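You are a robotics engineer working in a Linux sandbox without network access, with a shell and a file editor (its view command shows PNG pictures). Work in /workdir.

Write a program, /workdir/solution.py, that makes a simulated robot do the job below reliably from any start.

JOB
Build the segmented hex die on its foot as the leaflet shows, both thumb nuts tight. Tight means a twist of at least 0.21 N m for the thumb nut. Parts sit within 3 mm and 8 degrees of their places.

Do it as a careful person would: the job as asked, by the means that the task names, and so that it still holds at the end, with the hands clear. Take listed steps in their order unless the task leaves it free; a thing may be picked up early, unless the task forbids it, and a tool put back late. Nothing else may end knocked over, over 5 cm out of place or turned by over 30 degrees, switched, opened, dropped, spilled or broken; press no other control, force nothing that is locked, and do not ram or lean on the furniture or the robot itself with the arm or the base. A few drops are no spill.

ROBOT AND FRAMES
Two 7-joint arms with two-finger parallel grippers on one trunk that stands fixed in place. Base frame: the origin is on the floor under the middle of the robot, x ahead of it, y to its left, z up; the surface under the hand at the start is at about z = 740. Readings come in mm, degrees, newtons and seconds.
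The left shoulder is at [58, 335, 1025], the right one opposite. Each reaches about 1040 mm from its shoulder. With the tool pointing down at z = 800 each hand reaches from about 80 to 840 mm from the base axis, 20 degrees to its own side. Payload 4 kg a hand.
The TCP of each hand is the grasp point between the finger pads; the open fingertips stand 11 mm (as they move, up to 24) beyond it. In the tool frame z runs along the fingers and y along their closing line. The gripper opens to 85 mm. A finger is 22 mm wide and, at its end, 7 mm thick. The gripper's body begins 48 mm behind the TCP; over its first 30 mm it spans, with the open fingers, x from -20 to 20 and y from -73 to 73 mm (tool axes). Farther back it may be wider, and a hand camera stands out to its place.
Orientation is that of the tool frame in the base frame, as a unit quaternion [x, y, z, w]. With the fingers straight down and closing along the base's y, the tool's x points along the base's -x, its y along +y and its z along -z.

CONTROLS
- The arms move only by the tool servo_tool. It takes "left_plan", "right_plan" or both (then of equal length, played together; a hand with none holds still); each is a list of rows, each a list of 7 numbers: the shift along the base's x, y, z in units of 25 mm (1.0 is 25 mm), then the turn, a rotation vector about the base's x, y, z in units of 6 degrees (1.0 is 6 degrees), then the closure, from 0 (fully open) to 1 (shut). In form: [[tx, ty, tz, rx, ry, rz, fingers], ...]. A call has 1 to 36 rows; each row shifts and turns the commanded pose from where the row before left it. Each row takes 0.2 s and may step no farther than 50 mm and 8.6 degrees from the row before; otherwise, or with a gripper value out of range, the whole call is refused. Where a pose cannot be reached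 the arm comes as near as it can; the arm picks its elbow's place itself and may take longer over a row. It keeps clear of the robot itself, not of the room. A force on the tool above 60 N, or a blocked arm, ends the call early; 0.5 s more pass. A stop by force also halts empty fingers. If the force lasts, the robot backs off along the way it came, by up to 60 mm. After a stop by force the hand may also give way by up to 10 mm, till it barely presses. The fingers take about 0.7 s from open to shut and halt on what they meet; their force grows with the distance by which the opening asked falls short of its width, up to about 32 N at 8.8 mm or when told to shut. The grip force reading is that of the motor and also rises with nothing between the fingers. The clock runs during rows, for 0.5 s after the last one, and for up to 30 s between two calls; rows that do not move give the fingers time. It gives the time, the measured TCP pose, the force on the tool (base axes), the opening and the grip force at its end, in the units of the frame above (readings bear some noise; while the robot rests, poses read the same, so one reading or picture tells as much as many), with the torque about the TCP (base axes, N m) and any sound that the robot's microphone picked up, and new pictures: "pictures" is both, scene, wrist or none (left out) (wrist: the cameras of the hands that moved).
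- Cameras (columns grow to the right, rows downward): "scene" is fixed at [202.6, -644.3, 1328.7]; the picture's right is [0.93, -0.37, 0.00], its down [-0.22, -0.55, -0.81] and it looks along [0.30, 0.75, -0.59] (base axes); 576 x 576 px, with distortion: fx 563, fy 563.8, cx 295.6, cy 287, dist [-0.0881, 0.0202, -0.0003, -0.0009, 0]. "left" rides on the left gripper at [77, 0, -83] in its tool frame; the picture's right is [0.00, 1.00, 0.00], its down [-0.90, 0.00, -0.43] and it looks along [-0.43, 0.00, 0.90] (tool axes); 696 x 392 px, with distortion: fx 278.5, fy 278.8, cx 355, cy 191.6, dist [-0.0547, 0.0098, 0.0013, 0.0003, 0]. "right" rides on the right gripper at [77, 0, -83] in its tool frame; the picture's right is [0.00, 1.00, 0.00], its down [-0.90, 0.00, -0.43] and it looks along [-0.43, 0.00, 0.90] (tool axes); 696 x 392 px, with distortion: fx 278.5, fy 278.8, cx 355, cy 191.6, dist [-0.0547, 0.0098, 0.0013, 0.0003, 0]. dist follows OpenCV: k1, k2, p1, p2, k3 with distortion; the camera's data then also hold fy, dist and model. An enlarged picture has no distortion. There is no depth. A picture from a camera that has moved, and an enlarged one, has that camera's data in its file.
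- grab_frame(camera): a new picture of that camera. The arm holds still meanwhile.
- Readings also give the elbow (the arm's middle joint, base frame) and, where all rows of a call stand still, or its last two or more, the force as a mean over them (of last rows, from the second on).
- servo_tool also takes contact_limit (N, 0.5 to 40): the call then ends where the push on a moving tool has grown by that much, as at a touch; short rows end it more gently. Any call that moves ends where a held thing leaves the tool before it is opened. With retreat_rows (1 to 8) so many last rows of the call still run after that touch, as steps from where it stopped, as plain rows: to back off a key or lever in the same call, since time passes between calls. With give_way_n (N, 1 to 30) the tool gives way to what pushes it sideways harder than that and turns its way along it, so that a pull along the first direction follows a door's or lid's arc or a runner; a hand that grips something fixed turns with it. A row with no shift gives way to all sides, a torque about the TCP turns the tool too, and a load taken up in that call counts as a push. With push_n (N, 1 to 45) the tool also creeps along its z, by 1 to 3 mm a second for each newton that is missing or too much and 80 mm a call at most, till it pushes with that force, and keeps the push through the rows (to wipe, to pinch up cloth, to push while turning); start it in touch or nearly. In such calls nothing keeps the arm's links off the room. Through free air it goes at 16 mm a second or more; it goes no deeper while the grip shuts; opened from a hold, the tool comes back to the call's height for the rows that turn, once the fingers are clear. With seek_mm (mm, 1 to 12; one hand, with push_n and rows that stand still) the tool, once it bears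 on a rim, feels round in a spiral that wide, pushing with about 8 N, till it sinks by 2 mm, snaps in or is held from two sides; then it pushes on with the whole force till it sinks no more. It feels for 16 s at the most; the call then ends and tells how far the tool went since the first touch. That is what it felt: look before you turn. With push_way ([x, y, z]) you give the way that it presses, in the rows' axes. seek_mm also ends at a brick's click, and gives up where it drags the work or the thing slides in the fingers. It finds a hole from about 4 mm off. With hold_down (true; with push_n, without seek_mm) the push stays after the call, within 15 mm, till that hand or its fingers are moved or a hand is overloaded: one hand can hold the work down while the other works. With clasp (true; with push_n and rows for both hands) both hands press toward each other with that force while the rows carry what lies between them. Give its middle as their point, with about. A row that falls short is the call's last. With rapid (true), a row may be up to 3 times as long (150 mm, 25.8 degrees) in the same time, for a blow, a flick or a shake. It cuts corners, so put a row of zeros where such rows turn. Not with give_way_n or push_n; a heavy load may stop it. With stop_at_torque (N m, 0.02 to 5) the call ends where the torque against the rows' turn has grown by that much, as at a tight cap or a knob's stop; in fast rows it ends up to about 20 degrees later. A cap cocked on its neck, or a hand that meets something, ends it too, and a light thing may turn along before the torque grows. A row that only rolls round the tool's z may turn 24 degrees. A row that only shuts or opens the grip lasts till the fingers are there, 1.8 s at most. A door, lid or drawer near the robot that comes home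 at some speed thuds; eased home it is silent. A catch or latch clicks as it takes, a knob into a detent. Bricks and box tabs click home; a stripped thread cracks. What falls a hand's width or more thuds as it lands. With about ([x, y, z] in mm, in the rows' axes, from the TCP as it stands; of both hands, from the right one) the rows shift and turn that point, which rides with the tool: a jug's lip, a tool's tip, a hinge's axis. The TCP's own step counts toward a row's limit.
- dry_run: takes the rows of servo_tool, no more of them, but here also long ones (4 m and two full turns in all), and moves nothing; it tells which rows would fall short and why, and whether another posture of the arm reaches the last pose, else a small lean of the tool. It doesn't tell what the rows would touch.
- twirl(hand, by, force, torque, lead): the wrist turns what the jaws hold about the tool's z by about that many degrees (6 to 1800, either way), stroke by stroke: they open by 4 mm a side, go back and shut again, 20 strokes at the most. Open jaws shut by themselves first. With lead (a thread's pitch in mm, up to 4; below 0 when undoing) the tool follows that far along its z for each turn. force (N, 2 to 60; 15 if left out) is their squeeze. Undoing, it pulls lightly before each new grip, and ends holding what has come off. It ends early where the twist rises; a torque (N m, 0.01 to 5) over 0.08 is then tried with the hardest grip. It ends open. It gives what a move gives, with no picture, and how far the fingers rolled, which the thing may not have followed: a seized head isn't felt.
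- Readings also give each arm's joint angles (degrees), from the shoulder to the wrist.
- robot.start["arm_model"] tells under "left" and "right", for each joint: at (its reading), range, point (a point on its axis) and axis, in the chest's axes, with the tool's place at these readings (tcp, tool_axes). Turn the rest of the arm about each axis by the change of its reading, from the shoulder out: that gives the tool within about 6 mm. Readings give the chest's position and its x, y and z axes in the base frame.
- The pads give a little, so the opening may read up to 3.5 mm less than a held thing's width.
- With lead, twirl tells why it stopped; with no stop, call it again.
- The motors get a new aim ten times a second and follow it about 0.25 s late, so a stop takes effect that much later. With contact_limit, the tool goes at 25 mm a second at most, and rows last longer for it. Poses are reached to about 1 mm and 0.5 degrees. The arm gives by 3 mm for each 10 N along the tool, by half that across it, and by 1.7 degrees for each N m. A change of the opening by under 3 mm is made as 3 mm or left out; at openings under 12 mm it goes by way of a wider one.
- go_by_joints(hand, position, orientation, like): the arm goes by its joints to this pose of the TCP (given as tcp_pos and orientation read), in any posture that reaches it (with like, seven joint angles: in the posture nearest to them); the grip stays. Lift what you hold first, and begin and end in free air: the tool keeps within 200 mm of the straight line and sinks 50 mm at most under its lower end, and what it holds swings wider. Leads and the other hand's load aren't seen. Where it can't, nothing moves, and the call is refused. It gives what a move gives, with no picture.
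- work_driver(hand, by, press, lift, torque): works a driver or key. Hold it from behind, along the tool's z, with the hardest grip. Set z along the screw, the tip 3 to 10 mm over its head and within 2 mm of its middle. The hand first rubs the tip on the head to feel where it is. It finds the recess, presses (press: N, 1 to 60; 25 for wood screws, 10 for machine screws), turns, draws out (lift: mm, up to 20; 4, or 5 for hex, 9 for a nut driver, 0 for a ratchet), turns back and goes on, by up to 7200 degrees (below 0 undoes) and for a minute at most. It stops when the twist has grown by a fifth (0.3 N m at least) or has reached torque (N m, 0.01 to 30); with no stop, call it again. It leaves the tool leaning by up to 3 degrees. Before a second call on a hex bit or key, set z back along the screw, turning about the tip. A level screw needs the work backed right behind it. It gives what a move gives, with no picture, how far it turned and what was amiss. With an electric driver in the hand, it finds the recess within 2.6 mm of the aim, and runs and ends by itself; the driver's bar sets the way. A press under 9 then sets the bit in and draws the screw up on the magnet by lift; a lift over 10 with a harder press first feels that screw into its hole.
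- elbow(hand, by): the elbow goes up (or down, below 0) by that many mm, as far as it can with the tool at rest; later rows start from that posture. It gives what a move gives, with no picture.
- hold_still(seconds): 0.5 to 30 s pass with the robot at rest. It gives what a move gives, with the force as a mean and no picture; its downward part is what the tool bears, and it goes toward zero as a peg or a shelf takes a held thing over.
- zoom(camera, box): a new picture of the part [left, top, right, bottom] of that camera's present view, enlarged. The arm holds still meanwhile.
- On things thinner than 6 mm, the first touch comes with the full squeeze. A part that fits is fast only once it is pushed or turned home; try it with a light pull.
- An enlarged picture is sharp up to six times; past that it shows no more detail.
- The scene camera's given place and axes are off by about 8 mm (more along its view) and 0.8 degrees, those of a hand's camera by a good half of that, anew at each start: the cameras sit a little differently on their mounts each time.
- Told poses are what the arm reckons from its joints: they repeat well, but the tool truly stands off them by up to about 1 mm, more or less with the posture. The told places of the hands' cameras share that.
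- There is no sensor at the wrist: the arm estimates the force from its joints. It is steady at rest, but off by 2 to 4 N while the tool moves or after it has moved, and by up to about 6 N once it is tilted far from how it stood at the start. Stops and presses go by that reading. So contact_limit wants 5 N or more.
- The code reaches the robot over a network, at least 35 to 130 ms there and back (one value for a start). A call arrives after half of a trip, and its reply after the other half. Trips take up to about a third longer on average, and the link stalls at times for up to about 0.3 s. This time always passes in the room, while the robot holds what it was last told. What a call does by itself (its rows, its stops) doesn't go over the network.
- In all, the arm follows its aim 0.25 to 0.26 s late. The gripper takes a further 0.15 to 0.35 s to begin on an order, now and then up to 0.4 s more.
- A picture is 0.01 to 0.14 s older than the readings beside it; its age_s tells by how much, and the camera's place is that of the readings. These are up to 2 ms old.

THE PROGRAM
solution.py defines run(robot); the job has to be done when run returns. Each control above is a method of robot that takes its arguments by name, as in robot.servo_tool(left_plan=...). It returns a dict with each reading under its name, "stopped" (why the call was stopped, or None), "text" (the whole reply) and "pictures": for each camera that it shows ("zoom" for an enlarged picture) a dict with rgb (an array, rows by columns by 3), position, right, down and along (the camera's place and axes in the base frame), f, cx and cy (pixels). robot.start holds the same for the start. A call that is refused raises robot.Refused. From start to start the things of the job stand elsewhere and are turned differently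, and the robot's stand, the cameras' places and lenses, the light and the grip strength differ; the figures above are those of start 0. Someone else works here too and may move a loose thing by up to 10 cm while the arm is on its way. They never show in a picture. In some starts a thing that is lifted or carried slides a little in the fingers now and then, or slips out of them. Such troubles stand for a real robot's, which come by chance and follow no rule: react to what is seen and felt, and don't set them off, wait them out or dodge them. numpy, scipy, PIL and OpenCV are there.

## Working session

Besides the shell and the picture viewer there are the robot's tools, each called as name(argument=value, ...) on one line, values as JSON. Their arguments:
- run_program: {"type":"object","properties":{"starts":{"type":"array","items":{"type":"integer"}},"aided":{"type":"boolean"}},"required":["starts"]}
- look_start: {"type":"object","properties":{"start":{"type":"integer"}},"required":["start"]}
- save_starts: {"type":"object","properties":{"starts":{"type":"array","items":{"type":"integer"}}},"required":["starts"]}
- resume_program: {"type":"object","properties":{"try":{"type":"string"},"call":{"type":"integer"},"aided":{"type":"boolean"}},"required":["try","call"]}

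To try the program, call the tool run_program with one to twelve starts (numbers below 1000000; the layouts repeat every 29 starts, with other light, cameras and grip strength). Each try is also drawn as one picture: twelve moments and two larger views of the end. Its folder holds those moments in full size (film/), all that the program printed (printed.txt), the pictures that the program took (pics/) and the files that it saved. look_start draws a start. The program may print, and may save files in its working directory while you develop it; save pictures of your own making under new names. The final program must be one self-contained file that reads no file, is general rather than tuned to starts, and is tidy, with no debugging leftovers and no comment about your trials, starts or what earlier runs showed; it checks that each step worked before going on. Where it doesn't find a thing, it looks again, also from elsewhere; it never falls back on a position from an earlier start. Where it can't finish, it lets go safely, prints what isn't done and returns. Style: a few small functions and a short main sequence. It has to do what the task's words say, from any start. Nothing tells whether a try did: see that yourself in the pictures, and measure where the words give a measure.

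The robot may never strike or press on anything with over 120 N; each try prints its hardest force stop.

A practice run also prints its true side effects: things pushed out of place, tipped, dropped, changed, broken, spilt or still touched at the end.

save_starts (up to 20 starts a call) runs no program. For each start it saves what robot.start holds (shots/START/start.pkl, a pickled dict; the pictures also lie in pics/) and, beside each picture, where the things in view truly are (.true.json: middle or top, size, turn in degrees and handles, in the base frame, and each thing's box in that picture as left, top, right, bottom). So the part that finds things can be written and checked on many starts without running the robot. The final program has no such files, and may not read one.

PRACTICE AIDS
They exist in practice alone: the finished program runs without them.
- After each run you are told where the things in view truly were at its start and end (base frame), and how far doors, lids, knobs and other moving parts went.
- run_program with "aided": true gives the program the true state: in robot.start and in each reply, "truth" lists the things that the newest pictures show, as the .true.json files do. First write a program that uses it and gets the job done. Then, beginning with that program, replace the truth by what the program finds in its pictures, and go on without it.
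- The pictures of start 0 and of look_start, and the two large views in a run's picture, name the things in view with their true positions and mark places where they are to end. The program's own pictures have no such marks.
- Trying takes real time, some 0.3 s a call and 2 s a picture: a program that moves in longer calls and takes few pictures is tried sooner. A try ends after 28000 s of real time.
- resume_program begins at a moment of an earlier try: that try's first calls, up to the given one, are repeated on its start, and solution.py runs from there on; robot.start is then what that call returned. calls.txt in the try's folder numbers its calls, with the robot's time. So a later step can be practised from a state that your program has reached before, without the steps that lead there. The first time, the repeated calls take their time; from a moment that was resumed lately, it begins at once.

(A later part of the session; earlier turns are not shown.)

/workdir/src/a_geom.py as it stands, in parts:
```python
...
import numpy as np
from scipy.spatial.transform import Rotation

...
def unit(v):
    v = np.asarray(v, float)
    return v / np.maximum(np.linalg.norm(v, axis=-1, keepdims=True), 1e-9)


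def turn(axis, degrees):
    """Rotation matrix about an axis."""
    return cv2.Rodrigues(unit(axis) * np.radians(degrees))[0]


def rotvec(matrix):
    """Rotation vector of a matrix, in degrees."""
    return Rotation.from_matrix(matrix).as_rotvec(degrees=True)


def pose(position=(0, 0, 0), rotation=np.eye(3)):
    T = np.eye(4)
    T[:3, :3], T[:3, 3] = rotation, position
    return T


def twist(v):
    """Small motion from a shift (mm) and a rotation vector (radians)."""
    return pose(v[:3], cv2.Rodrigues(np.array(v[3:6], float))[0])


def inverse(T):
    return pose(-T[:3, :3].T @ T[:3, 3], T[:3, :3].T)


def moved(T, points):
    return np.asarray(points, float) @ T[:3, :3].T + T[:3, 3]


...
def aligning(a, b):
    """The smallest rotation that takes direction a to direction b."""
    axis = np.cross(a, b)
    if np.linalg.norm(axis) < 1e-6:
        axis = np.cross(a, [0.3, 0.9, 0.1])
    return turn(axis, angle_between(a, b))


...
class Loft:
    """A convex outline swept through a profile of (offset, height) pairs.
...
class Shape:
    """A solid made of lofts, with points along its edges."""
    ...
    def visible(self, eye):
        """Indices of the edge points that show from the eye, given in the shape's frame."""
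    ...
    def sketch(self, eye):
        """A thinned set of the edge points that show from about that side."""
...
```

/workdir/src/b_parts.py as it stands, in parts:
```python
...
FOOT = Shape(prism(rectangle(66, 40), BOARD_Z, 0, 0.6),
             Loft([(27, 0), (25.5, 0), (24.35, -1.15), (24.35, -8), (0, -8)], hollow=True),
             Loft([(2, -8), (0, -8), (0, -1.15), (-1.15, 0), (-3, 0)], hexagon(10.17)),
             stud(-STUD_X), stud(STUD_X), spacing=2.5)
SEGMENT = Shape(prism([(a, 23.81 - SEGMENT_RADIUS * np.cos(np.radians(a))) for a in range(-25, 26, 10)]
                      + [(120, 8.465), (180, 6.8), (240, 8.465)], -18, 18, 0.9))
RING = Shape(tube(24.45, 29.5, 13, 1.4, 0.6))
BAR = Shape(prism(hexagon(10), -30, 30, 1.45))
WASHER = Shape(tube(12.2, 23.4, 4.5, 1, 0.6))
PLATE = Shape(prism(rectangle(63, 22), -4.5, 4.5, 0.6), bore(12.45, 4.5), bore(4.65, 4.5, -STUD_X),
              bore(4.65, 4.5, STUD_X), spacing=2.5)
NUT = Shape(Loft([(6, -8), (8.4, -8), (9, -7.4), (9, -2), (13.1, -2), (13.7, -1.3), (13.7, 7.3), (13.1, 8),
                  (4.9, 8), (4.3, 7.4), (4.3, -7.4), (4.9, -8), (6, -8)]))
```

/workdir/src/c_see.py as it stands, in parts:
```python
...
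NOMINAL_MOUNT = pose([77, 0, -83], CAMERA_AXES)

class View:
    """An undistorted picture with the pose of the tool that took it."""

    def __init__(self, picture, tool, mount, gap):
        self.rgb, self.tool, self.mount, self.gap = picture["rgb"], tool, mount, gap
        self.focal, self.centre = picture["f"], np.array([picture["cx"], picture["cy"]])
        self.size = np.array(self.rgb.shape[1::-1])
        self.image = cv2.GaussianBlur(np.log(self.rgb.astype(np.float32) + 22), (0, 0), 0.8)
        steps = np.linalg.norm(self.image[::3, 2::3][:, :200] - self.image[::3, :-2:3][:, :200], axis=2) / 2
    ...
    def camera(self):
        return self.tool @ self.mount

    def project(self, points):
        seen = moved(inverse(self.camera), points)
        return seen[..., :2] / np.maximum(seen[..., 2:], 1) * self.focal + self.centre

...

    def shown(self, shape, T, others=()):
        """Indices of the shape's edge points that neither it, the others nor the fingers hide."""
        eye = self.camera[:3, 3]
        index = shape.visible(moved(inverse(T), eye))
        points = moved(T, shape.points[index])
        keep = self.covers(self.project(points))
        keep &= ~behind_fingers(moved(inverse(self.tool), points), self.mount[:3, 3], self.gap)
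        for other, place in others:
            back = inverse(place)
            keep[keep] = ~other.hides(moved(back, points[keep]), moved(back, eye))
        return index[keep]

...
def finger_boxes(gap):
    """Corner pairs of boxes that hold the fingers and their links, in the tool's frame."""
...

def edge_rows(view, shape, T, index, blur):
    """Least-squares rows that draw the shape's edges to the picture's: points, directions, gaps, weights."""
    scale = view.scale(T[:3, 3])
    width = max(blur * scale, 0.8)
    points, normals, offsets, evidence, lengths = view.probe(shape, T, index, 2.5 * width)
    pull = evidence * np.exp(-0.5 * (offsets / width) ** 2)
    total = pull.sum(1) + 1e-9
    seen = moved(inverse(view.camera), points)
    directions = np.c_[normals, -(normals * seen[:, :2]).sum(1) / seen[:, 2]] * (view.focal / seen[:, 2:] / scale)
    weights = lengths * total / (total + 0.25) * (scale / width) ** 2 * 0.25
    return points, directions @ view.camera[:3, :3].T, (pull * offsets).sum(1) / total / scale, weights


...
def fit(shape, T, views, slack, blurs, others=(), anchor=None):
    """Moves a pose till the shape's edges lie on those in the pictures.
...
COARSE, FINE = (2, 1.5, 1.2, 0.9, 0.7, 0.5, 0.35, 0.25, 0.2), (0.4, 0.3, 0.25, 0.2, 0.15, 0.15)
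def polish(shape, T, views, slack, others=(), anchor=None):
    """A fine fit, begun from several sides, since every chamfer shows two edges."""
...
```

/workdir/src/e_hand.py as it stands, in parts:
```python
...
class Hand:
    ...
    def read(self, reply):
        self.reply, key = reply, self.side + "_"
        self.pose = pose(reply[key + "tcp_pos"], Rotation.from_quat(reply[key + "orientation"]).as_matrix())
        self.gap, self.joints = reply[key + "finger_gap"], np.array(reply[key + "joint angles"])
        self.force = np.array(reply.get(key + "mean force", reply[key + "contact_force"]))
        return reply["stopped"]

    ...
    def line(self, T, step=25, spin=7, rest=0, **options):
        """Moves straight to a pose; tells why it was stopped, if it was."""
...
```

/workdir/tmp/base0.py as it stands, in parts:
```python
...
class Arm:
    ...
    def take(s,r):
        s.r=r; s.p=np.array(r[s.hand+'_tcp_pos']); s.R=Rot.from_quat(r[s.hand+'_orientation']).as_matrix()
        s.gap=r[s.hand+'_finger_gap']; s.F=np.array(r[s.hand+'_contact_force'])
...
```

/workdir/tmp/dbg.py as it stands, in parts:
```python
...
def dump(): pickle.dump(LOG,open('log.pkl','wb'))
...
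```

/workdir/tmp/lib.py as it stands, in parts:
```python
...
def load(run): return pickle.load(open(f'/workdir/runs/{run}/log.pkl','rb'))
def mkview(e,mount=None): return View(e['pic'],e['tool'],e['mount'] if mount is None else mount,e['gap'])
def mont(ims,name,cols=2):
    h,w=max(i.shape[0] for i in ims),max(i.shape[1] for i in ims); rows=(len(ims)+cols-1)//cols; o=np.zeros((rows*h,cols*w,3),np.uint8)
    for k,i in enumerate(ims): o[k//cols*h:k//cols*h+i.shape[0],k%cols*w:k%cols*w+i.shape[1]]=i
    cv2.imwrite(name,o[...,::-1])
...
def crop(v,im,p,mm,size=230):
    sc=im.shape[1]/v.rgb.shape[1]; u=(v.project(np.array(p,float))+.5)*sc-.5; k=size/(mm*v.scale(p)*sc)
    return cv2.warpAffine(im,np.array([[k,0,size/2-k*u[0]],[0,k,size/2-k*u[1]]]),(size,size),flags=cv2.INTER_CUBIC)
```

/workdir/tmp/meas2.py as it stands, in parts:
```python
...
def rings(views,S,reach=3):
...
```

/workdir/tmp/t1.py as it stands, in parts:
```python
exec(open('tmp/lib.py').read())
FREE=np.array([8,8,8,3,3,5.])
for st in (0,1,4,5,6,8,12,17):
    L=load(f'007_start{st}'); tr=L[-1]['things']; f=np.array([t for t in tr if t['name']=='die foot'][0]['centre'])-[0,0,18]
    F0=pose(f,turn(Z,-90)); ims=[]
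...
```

```bash
cd /workdir && cat > tmp/t2.py <<'EOF'
exec(open('tmp/lib.py').read())
from scipy.optimize import least_squares
FREE=np.array([12,12,12,3,3,5.])
def handeye(V,TS,top):
    seen=[inverse(v.camera)@T for v,T in zip(V,TS)]
    def res(x):
        M=NOMINAL_MOUNT@twist(x[:6]); F=pose([x[6],x[7],top],turn(Z,x[8])); out=[]
        for v,S in zip(V,seen):
            D=inverse(v.tool@M)@F; d=D[:3,3]-S[:3,3]; r=unit(S[:3,3])
            out+=[*(d-r*(d@r)*0.8)/0.15,*rotvec(D[:3,:3]@S[:3,:3].T)/0.15]
        return out
    s=least_squares(res,np.r_[np.zeros(6),TS[0][:2,3],-90],loss='soft_l1',x_scale=[1,1,1,.01,.01,.01,1,1,1])
    return NOMINAL_MOUNT@twist(s.x[:6]),pose([s.x[6],s.x[7],top],turn(Z,s.x[8])),s
out={}; acc={}
for st in (0,1,4,5,6,8,12,17):
    L=load(f'007_start{st}'); tr=L[-1]['things']; f=np.array([t for t in tr if t['name']=='die foot'][0]['centre'])-[0,0,18]
    F0=pose(f,turn(Z,-90))
    for side in('right','left'):
        V=[mkview(e) for e in L if e['tag']=='cal' and e['side']==side]; TS=[]
        top=[e for e in L if e['tag']=='touch' and e['side']==side][0]['z']-23.9
        for v in V:
            T=fit(FOOT,F0,[v],FREE,(5,4,4,3,2.5)+COARSE); T,sc=polish(FOOT,T,[v],FREE,anchor=F0); TS.append(T)
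        M,F,s=handeye(V,TS,top); out[st,side]=M,F
        print(st,side,s.x[:3],np.degrees(s.x[3:6]),F[:3,3]-f,'%.2f'%s.x[8],'rms',np.sqrt((s.fun.reshape(-1,6)**2).mean(0))*.15)
        for v,T in zip(V,TS):
            idx=v.shown(FOOT,T); p,d,g,w=edge_rows(v,FOOT,T,idx,0.2)
            n=np.cross(FOOT.tangents[idx],Z)@T[:3,:3].T
            for r,a,b,c,gg,ww in zip(FOOT.rings[idx],(d*n).sum(1),d[:,2],idx,g,w): acc.setdefault(r,[]).append((a,b,gg,ww))
pickle.dump(out,open('tmp/mounts.pkl','wb'))
for r in sorted(acc):
    A=np.array(acc[r]); W=np.sqrt(A[:,3]); x=np.linalg.lstsq(np.r_[A[:,:2]*W[:,None],np.eye(2)*3],np.r_[A[:,2]*W,0,0],rcond=None)[0]
    lo=FOOT.lofts[(r+50)//100]; print(r,lo.profile[abs((r+50)%100-50)],x,len(A),'%.2f'%A[:,3].mean())
EOF
python3 tmp/t2.py
```

```text
0 right [0.25 0.97 2.57] [ 0.2   0.58 -0.67] [-0.25  0.39 -0.1 ] -89.06 rms [0.05 0.05 0.08 0.12 0.1  0.03]
0 left [-9.62  2.07 -1.58] [ 0.28  3.86 -7.75] [ 0.66  0.23 -0.1 ] -81.32 rms [0.04 0.06 0.06 0.1  0.06 0.01]
1 right [-2.17 -1.83  3.72] [ 0.01 -0.95  1.42] [-0.86  0.25  0.  ] -91.42 rms [0.18 0.05 0.07 0.21 0.07 0.03]
1 left [-18.11   6.75   0.56] [ -0.06   5.99 -13.09] [-0.54 -0.36 -0.8 ] -75.08 rms [0.19 0.06 0.09 0.13 0.1  0.04]
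4 right [-8.12  2.66 -4.26] [ 0.01  2.89 -5.75] [ 0.89 -0.14 -0.6 ] -83.51 rms [0.24 0.19 0.06 0.2  0.08 0.06]
4 left [-22.15   4.5    3.4 ] [  0.12   6.31 -15.21] [ 0.13  0.46 -0.3 ] -73.32 rms [0.2  0.16 0.09 0.25 0.06 0.06]
5 right [-22.04  -0.61   5.77] [ -0.36   7.   -14.74] [-0.15 -0.17  0.  ] -73.77 rms [0.08 0.05 0.06 0.21 0.17 0.04]
5 left [ 2.64  4.   11.53] [-0.07 -0.72  1.5 ] [0.43 0.6  0.4 ] -91.42 rms [0.12 0.14 0.07 0.11 0.08 0.02]
6 right [ 7.26 -2.86 -2.32] [-0.4  -1.29  2.87] [-0.86  0.01 -0.5 ] -93.51 rms [0.1  0.13 0.08 0.29 0.08 0.06]
6 left [-12.67   2.91   9.31] [  0.15   6.16 -13.07] [ 0.07 -0.23  0.  ] -75.56 rms [0.03 0.03 0.1  0.12 0.09 0.04]
8 right [-0.42  2.19  3.86] [-0.34 -1.23  2.7 ] [-0.56  1.04  0.2 ] -93.30 rms [0.07 0.14 0.09 0.17 0.08 0.03]
8 left [-2.45 -1.17 12.62] [-0.4   1.16 -3.3 ] [0.84 0.51 0.1 ] -86.79 rms [0.1  0.07 0.05 0.12 0.05 0.01]
12 right [20.1   4.29  7.59] [-0.33 -8.16 16.65] [ 0.31 -0.   -0.6 ] -108.39 rms [0.05 0.07 0.09 0.09 0.08 0.04]
12 left [22.47  0.1  -3.24] [-0.05 -6.91 13.94] [0.68 0.1  0.4 ] -105.80 rms [0.06 0.08 0.07 0.3  0.08 0.07]
17 right [ 14.18   1.55 -10.17] [-0.15 -3.06  6.11] [ 0.5   0.19 -0.1 ] -96.83 rms [0.05 0.09 0.11 0.24 0.15 0.04]
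17 left [-0.64  4.12  6.1 ] [ 0.04 -1.61  2.42] [ 0.24  0.84 -0.4 ] -92.81 rms [0.08 0.25 0.06 0.12 0.1  0.08]
-2 [  0.  -23.4] [ 0.   -0.04] 1234 0.61
2 [  0.  -23.4] [-0.13 -1.38] 3640 2.60
3 [ 0.  -0.6] [-0.26  0.33] 12976 3.25
4 [-0.6  0. ] [ 0.25 -0.35] 12800 3.32
101 [25.5  0. ] [ 0.02 -0.46] 4800 3.64
102 [24.35 -1.15] [-0.13  0.03] 4800 2.61
103 [24.35 -8.  ] [0.04 0.17] 2740 3.31
199 [ 0. -8.] [ 0.   -0.01] 951 0.64
201 [ 0. -8.] [-0.01  0.04] 1185 3.10
202 [ 0.   -1.15] [0.19 0.04] 2400 2.38
203 [-1.15  0.  ] [-0.  -0.5] 1920 3.57
296 [ 4. 37.] [0.   0.05] 1280 1.56
299 [7. 0.] [ 0.   -0.01] 2400 1.17
301 [7. 0.] [-0.07  0.11] 839 2.54
302 [ 7.  36.5] [-0.09  0.55] 1529 2.19
303 [ 6.5 37. ] [ 0.09 -0.04] 1501 2.27
304 [ 4. 37.] [-0.11  0.29] 865 1.40
305 [ 4.  58.1] [-0.03 -0.02] 1697 1.14
306 [ 3. 60.] [-0.01  0.07] 1920 1.28
396 [ 4. 37.] [0.   0.03] 1280 1.50
399 [7. 0.] [ 0.   -0.01] 2400 1.11
401 [7. 0.] [-0.04 -0.09] 840 2.33
402 [ 7.  36.5] [-0.06  0.1 ] 1527 2.18
403 [ 6.5 37. ] [0.08 0.22] 1496 2.06
404 [ 4. 37.] [-0.05  0.17] 870 1.03
405 [ 4.  58.1] [-0.04 -0.04] 1701 1.06
406 [ 3. 60.] [-0.04  0.12] 1920 1.19
```

View /workdir/tmp/a.png

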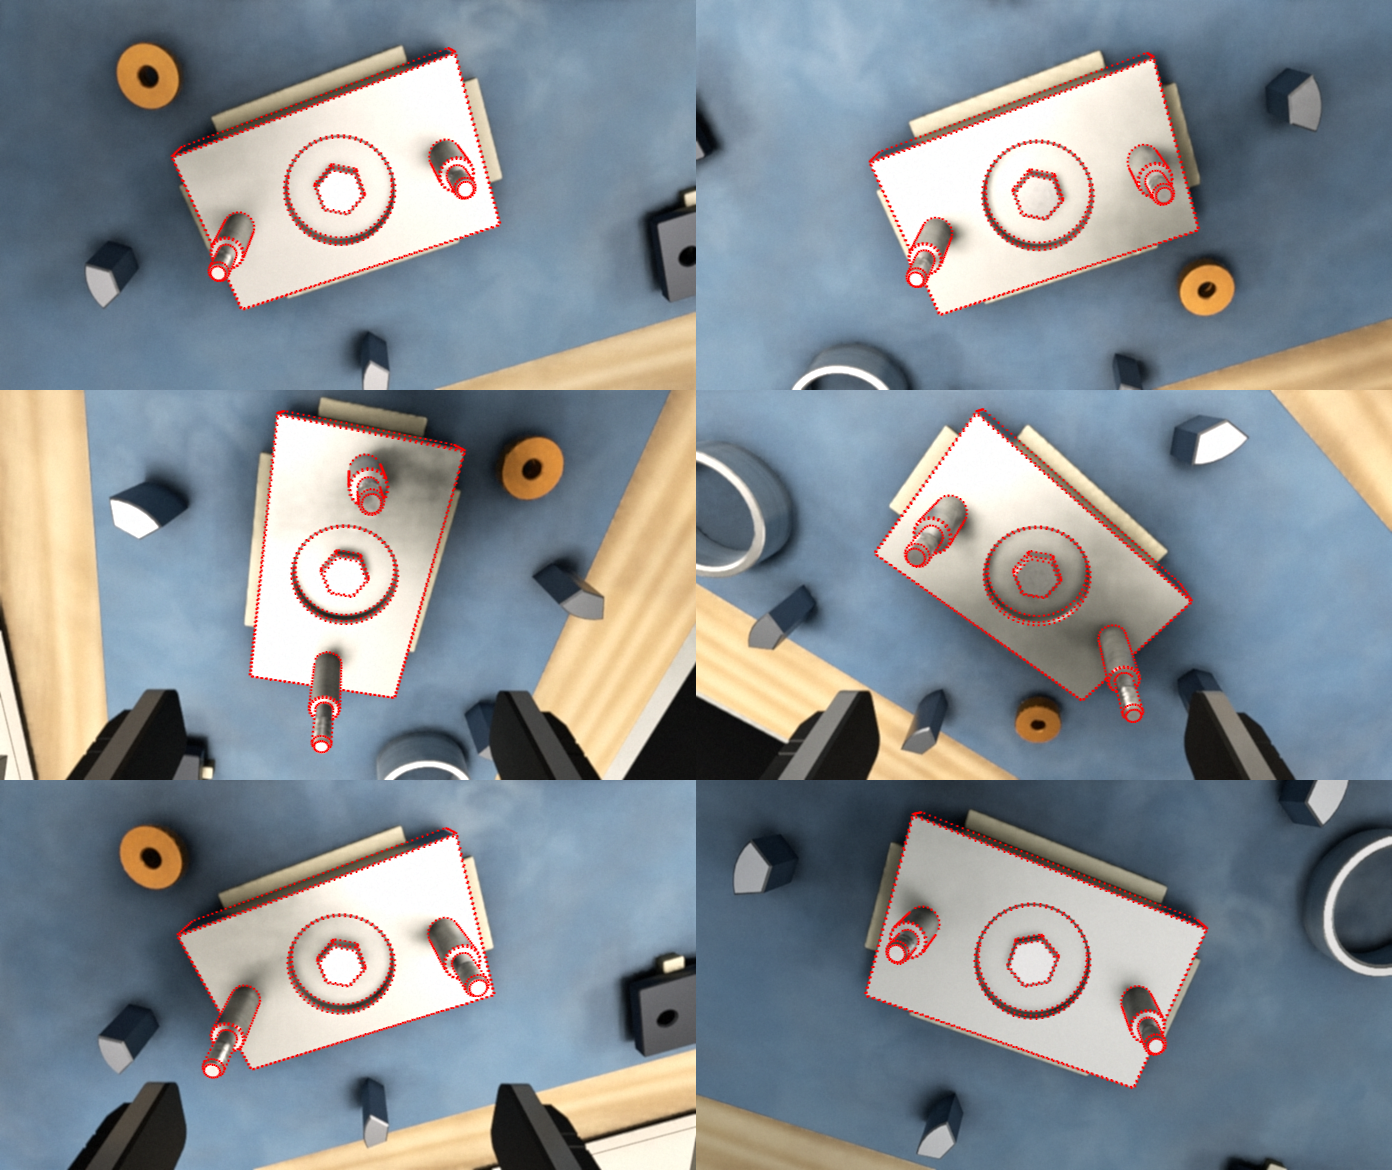

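```bash
cd /workdir && sed -i 's/        return out$/        return out+[(x[8]+90)*30]/; s/s.fun.reshape/s.fun[:-1].reshape/' tmp/t2.py && python3 tmp/t2.py | head -16 && cat > tmp/t3.py <<'EOF'
exec(open('tmp/lib.py').read())
MO=pickle.load(open('tmp/mounts.pkl','rb'))
def ortho(v,F,x0,x1,y0,y1,z,k=3):
    xs,ys=np.meshgrid(np.arange(x0*k,x1*k)/k,np.arange(y0*k,y1*k)/k); P=np.dstack([xs,ys,xs*0+z])
    im=cv2.remap(v.rgb,v.project(moved(F,P)).astype(np.float32),None,cv2.INTER_CUBIC)
    for x in range(-400,400,10):
        if x0<=x<x1: cv2.line(im,((x-x0)*k,0),((x-x0)*k,6+8*(x%50==0)),(255,0,0)); 
        if y0<=x<y1: cv2.line(im,(0,(x-y0)*k),(6+8*(x%50==0),(x-y0)*k),(255,0,0))
    return im
L=load('007_start8'); M,F=MO[8,'left']
C=[mkview(e,M) for e in L if e['tag']=='cal' and e['side']=='left']
P=[mkview(e,M) for e in L if e['tag']=='close' and e['thing']['name']=='clamp plate']
ims=[ortho(v,F,-100,100,-60,60,-16) for v in C[:2]]+[ortho(v,F,-300,-100,40,140,-16) for v in P]
N=[e for e in L if e['tag']=='close' and e['thing']['name']=='thumb nut']
row=[]
for e in N:
    v=mkview(e,M); row.append(crop(v,v.rgb,e['thing']['centre'],40,300))
ims+=[np.hstack(row[:2]),np.hstack(row[2:])]
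mont(ims,'tmp/a.png')
EOF
python3 tmp/t3.py
```

```text
0 right [1.5  1.   2.58] [0.2  0.17 0.18] [-0.25  0.4  -0.1 ] -90.00 rms [0.05 0.05 0.08 0.12 0.11 0.03]
0 left [ 1.82  1.55 -1.83] [0.28 0.17 0.11] [ 0.65  0.14 -0.1 ] -90.00 rms [0.03 0.08 0.06 0.1  0.05 0.01]
1 right [-4.08 -1.79  3.76] [-0.   -0.34  0.13] [-0.86  0.22  0.  ] -90.00 rms [0.18 0.05 0.07 0.21 0.07 0.03]
1 left [ 0.69  4.71 -0.41] [-0.03 -0.45  0.37] [-0.61 -0.2  -0.8 ] -90.00 rms [0.19 0.06 0.09 0.13 0.11 0.04]
4 right [ 0.58  2.27 -4.47] [0.   0.09 0.11] [ 0.86 -0.17 -0.6 ] -90.00 rms [0.24 0.18 0.07 0.2  0.08 0.06]
4 left [-0.74  1.32  1.99] [ 0.23 -0.83 -0.14] [ 0.19  0.42 -0.3 ] -90.00 rms [0.19 0.2  0.08 0.24 0.07 0.06]
5 right [-0.35 -3.31  4.36] [-0.32  0.02 -0.1 ] [-0.14 -0.25  0.  ] -90.00 rms [0.13 0.09 0.06 0.2  0.19 0.05]
5 left [ 0.95  3.98 11.52] [-0.07 -0.11  0.22] [0.41 0.62 0.4 ] -90.00 rms [0.11 0.15 0.08 0.1  0.08 0.02]
6 right [ 2.31 -3.14 -2.45] [-0.4   0.23 -0.3 ] [-0.85 -0.05 -0.5 ] -90.00 rms [0.1  0.13 0.08 0.29 0.08 0.06]
6 left [5.47 2.09 8.91] [ 0.17 -0.09 -0.05] [ 0.04 -0.16  0.  ] -90.00 rms [0.08 0.11 0.1  0.14 0.09 0.05]
8 right [-4.62  2.3   3.94] [-0.35  0.2  -0.28] [-0.6   1.02  0.2 ] -90.00 rms [0.09 0.12 0.09 0.17 0.08 0.04]
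8 left [ 1.65 -1.22 12.61] [-0.39 -0.23 -0.41] [0.87 0.44 0.1 ] -90.00 rms [0.09 0.07 0.04 0.12 0.06 0.01]
12 right [-2.96  1.7   6.46] [-0.38 -0.2   0.07] [ 0.33  0.08 -0.6 ] -90.00 rms [0.17 0.06 0.09 0.08 0.07 0.04]
12 left [ 0.27 -2.6  -4.62] [-0.06 -0.09 -0.31] [0.66 0.29 0.4 ] -90.00 rms [0.1  0.08 0.07 0.3  0.1  0.07]
17 right [  4.54   0.58 -10.65] [-0.15 -0.11 -0.05] [ 0.5   0.23 -0.1 ] -90.00 rms [0.09 0.09 0.12 0.25 0.15 0.04]
17 left [-4.11  4.24  6.16] [ 0.04 -0.4  -0.12] [ 0.19  0.84 -0.4 ] -90.00 rms [0.08 0.26 0.07 0.12 0.1  0.07]
```

View /workdir/tmp/a.png

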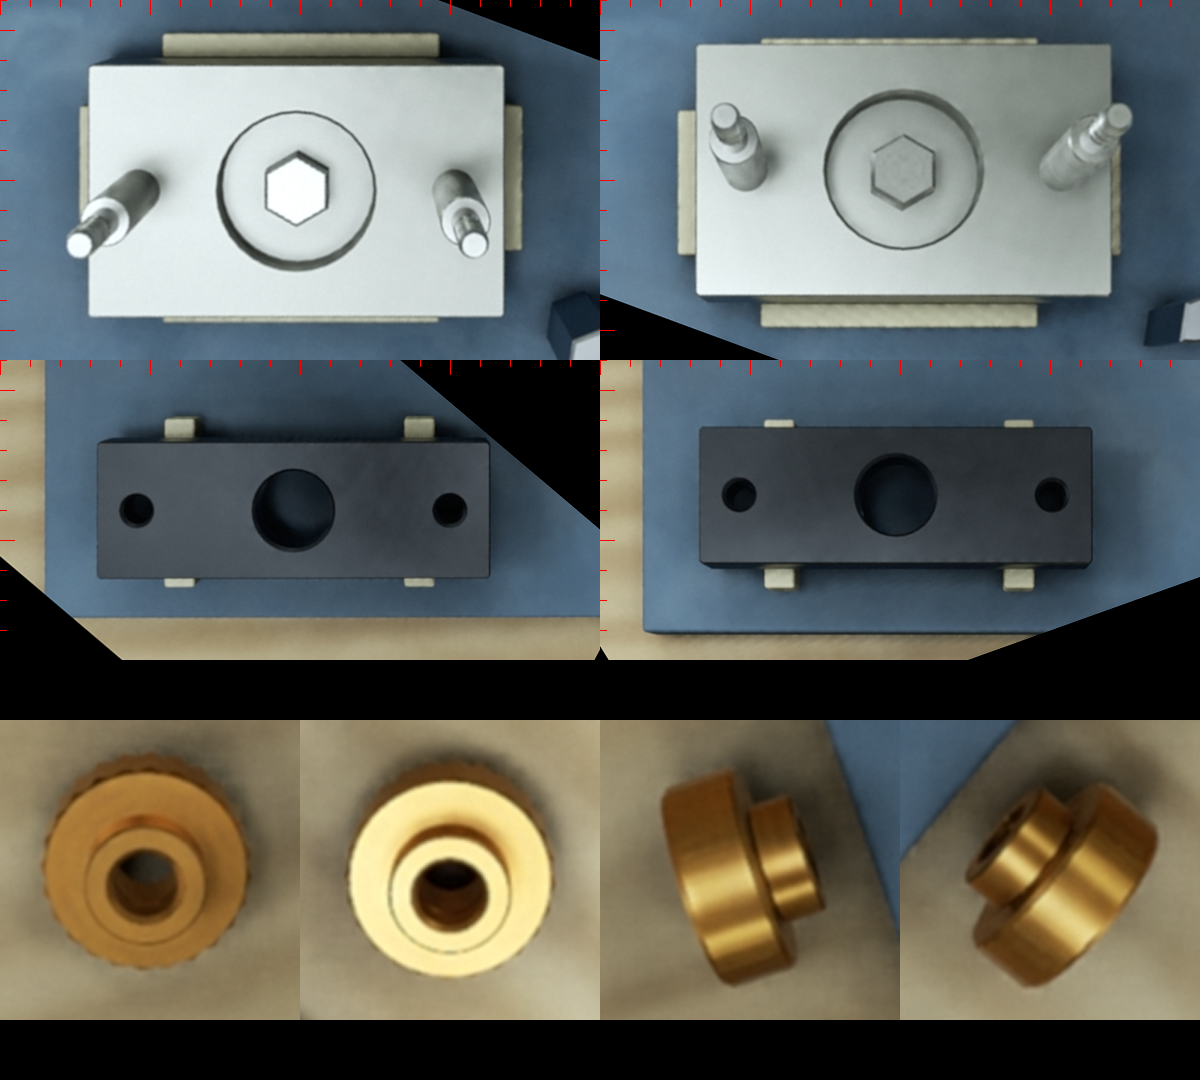

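```bash
cd /workdir && python3 - <<'EOF'
s=open('src/c_see.py').read()
a=s.index('class View:'); b=s.index('    def shown(')
s=s[:a]+'''DIRECTIONS, BORDER = 12, 60


class View:
    """An undistorted picture with the pose of the tool that took it."""

    def __init__(self, picture, tool, mount, gap):
        self.rgb, self.tool, self.mount, self.gap = picture["rgb"], tool, mount, gap
        self.focal, self.centre = picture["f"], np.array([picture["cx"], picture["cy"]])
        self.size, self.camera = np.array(self.rgb.shape[1::-1]), tool @ mount
        self.eye, self.back = self.camera[:3, 3], inverse(self.camera)
        self.image = cv2.GaussianBlur(np.log(self.rgb.astype(np.float32) + 22), (0, 0), 0.8)
        steps = np.linalg.norm(self.image[::3, 2::3][:, :200] - self.image[::3, :-2:3][:, :200], axis=2) / 2
        self.faint = max(0.012, 2.5 * float(np.median(steps)))
        self.maps = self.shrink = None

    def project(self, points):
        seen = moved(self.back, points)
        return seen[..., :2] / np.maximum(seen[..., 2:], 1) * self.focal + self.centre

    def covers(self, pixels, margin=3):
        return ((pixels > margin) & (pixels < self.size - margin)).all(-1)

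    def scale(self, point):
        """Pixels to the millimetre at a point."""
        return self.focal / max(moved(self.back, point)[2], 1)

    def map_edges(self, point):
        """Maps, for each direction, how much an edge near each cell stands out; cells are 0.7 mm at the point."""
        self.shrink = min(1, 1.4 / self.scale(point))
        image = cv2.resize(self.image, None, fx=self.shrink, fy=self.shrink, interpolation=cv2.INTER_AREA)
        dx, dy = cv2.Sobel(image, -1, 1, 0, scale=1 / 8), cv2.Sobel(image, -1, 0, 1, scale=1 / 8)
        slopes = [np.linalg.norm(dx * float(np.cos(a)) + dy * float(np.sin(a)), axis=2)
                  for a in np.arange(DIRECTIONS) * np.pi / DIRECTIONS]
        free = np.ones(image.shape[:2], np.float32)
        for box in finger_boxes(self.gap):
            corners = self.project(moved(self.tool, list(itertools.product(*box.T)))) * self.shrink
            cv2.fillConvexPoly(free, cv2.convexHull(corners.astype(np.int32)), 0)
        free, maps = cv2.erode(free, np.ones((7, 7))), []
        for across, along in zip(slopes, np.roll(slopes, DIRECTIONS // 2, 0)):
            strength = np.maximum(across - 1.5 * along - 0.012, 0)
            near = cv2.GaussianBlur(cv2.dilate(strength / (strength + 0.03), np.ones((3, 3))), (0, 0), 1)
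            maps.append(np.pad((near - 0.12 - 0.7 * cv2.blur(near, (25, 25))) * free, BORDER))
        self.maps = np.array(maps)

    def cells(self, pixels):
        """Flat indices of pixels in one of the edge maps."""
        cells = np.rint((pixels + 0.5) * self.shrink - 0.5).astype(np.int32) + BORDER
        return cells[..., 1] * self.maps.shape[2] + cells[..., 0]

'''+s[b:]
s=s.replace('''        eye = self.camera[:3, 3]
        index = shape.visible(moved(inverse(T), eye))''','''        index = shape.visible(moved(inverse(T), self.eye))''').replace("moved(back, eye))","moved(back, self.eye))")
s=s.replace("seen = moved(inverse(view.camera), points)","seen = moved(view.back, points)")
s=s.replace('''def edge_rows(''','''def sweep(shape, rotation, centres, views):
    """The edge evidence for the shape, turned so, at each of some places that lie close together."""
    middle, total = centres.mean(0), np.zeros(len(centres))
    for view in views:
        index = shape.sketch((view.eye - middle) @ rotation)
        points = middle + shape.points[index] @ rotation.T
        pixels = view.project(points)
        keep = view.covers(pixels, -BORDER / 3 / view.shrink)
        run = view.project(points[keep] + shape.tangents[index[keep]] @ rotation.T) - pixels[keep]
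        direction = np.rint(np.arctan2(run[:, 0], -run[:, 1]) / np.pi * DIRECTIONS).astype(np.int32) % DIRECTIONS
        cells = direction * view.maps[0].size + view.cells(pixels[keep]) - view.cells(view.project(middle))
        evidence = view.maps.take(cells[:, None] + view.cells(view.project(centres)), mode="clip")
        total += (np.linalg.norm(run, axis=1) / view.scale(middle)).astype(np.float32) @ evidence
    return total


def edge_rows(''')
open('src/c_see.py','w').write(s)

s=open('src/b_parts.py').read()
a=s.index('NUT = ')
s=s[:a]+'''NUT = Shape(Loft([(6, -8), (7.4, -8), (8, -7.4), (8, -2), (13.1, -2), (13.7, -1.3), (13.7, 7.3), (13.1, 8),
                  (4.9, 8), (4.3, 7.4), (4.3, -7.4), (4.9, -8), (6, -8)]))
'''
open('src/b_parts.py','w').write(s)
EOF
cat > src/b2_parts.py <<'EOF'


class Part:
    """A kind of part: its shape, how many there are, and the ways it comes to rest.

    `stances` holds (the part's own direction that points down, the range of yaw that looks different).
    """

    def __init__(self, name, shape, count, stances):
        self.name, self.shape, self.count = name, shape, count
        self.hull = shape.points[ConvexHull(shape.points, qhull_options="QJ").vertices]
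        self.hull = self.hull[np.unique(np.round(self.hull / 3), axis=0, return_index=True)[1]]
        step = min(20, 230 / shape.radius)
        self.rests = [(n, turn(Z, yaw) @ aligning(down, -Z)) for n, (down, span) in enumerate(stances)
                      for yaw in np.linspace(0, span, max(1, round(span / step)), endpoint=False)]


def tipped(degrees):
    return turn(Y, -degrees) @ -Z


P_SEGMENT = Part("segment", SEGMENT, 6, [(-Z, 360), (X, 180), (-X, 180), (turn(Z, 120) @ X, 360)])
P_RING = Part("stress ring", RING, 1, [(-Z, 0), (tipped(20), 360), (X, 180)])
P_BAR = Part("hex bar", BAR, 1, [(-Z, 60), (X, 180)])
P_WASHER = Part("washer", WASHER, 1, [(-Z, 0), (tipped(25), 360), (X, 180)])
P_PLATE = Part("clamp plate", PLATE, 1, [(-Z, 180)])
P_NUT = Part("thumb nut", NUT, 2, [(-Z, 0), (Z, 0), (tipped(24), 360), (tipped(50), 360), (X, 360)])
PARTS = P_SEGMENT, P_RING, P_BAR, P_WASHER, P_PLATE, P_NUT
EOF
mv src/b2_parts.py src/bb_parts.py
sed -i 's/^from scipy.spatial.transform import Rotation/from scipy.spatial import ConvexHull\nfrom scipy.spatial.transform import Rotation/' src/a_geom.py
cat > tmp/t4.py <<'EOF'
exec(open('tmp/lib.py').read())
MO=pickle.load(open('tmp/mounts.pkl','rb'))
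NAMES={'carbide segment':P_SEGMENT,'stress ring':P_RING,'hexagon setting bar':P_BAR,'face washer':P_WASHER,'clamp plate':P_PLATE,'thumb nut':P_NUT}
print([(p.name,len(p.rests),len(p.hull),len(p.shape.points)) for p in PARTS])
st=int(sys.argv[1]); L=load(f'007_start{st}'); F=MO[st,'right'][1]
V=[mkview(e,MO[st,e['side']][0]) for e in L if e['tag']=='sur']
t0=time.time()
for v in V: v.map_edges(F[:3,3])
print(time.time()-t0,[round(v.shrink,2) for v in V])
xs,ys=np.meshgrid(np.arange(-215,215,2.),np.arange(-380,380,2.)); G=np.dstack([xs,ys,xs*0-15])+F[:3,3]
tot=0;cnt=0;ims=[]
for v in V:
    m=np.maximum(v.maps,0); b=np.array([cv2.blur(x,(45,45)) for x in m]); b=b+np.roll(b,1,0)+np.roll(b,-1,0)
    busy=np.minimum(b[:6],b[6:]).max(0); px=v.project(G); ok=v.covers(px,10)
    tot=tot+busy.take(v.cells(px),mode='clip')*ok; cnt=cnt+ok
B=tot/np.maximum(cnt,1); print(np.percentile(B,[50,75,90,99]))
im=cv2.applyColorMap(np.clip(B.T*2500,0,255).astype(np.uint8),cv2.COLORMAP_TURBO)[...,::-1].copy(); im=cv2.resize(im,None,fx=2,fy=2)
for t in L[-1]['things']:
    if t['name'] in NAMES:
        d=np.array(t['centre'])-F[:3,3]; cv2.circle(im,(int(d[1]+380),int(d[0]+215)),3,(255,255,255),-1); print(t['name'],'%.3f'%B[int(d[1]+380)//2,int(d[0]+215)//2],end='; ')
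mont([im,np.dstack([np.clip(V[1].maps.max(0)*400,0,255).astype(np.uint8)]*3)],'tmp/a.png')
EOF
python3 tmp/t4.py 17
```

```text
[('segment', 98, 81, 365), ('stress ring', 76, 326, 1980), ('hex bar', 33, 94, 408), ('washer', 57, 270, 1020), ('clamp plate', 52, 111, 904), ('thumb nut', 74, 209, 840)]
0.7316257953643799 [1, np.float64(0.84), 1, np.float64(0.84), np.float64(0.83), 1, 1, np.float64(0.82), np.float64(0.8), np.float64(1.0)]
[0.02 0.06 0.13 0.24]
carbide segment 0.301; carbide segment 0.260; carbide segment 0.284; carbide segment 0.249; carbide segment 0.072; carbide segment 0.275; stress ring 0.044; hexagon setting bar 0.261; face washer 0.253; clamp plate 0.263; thumb nut 0.313; thumb nut 0.300; 
```

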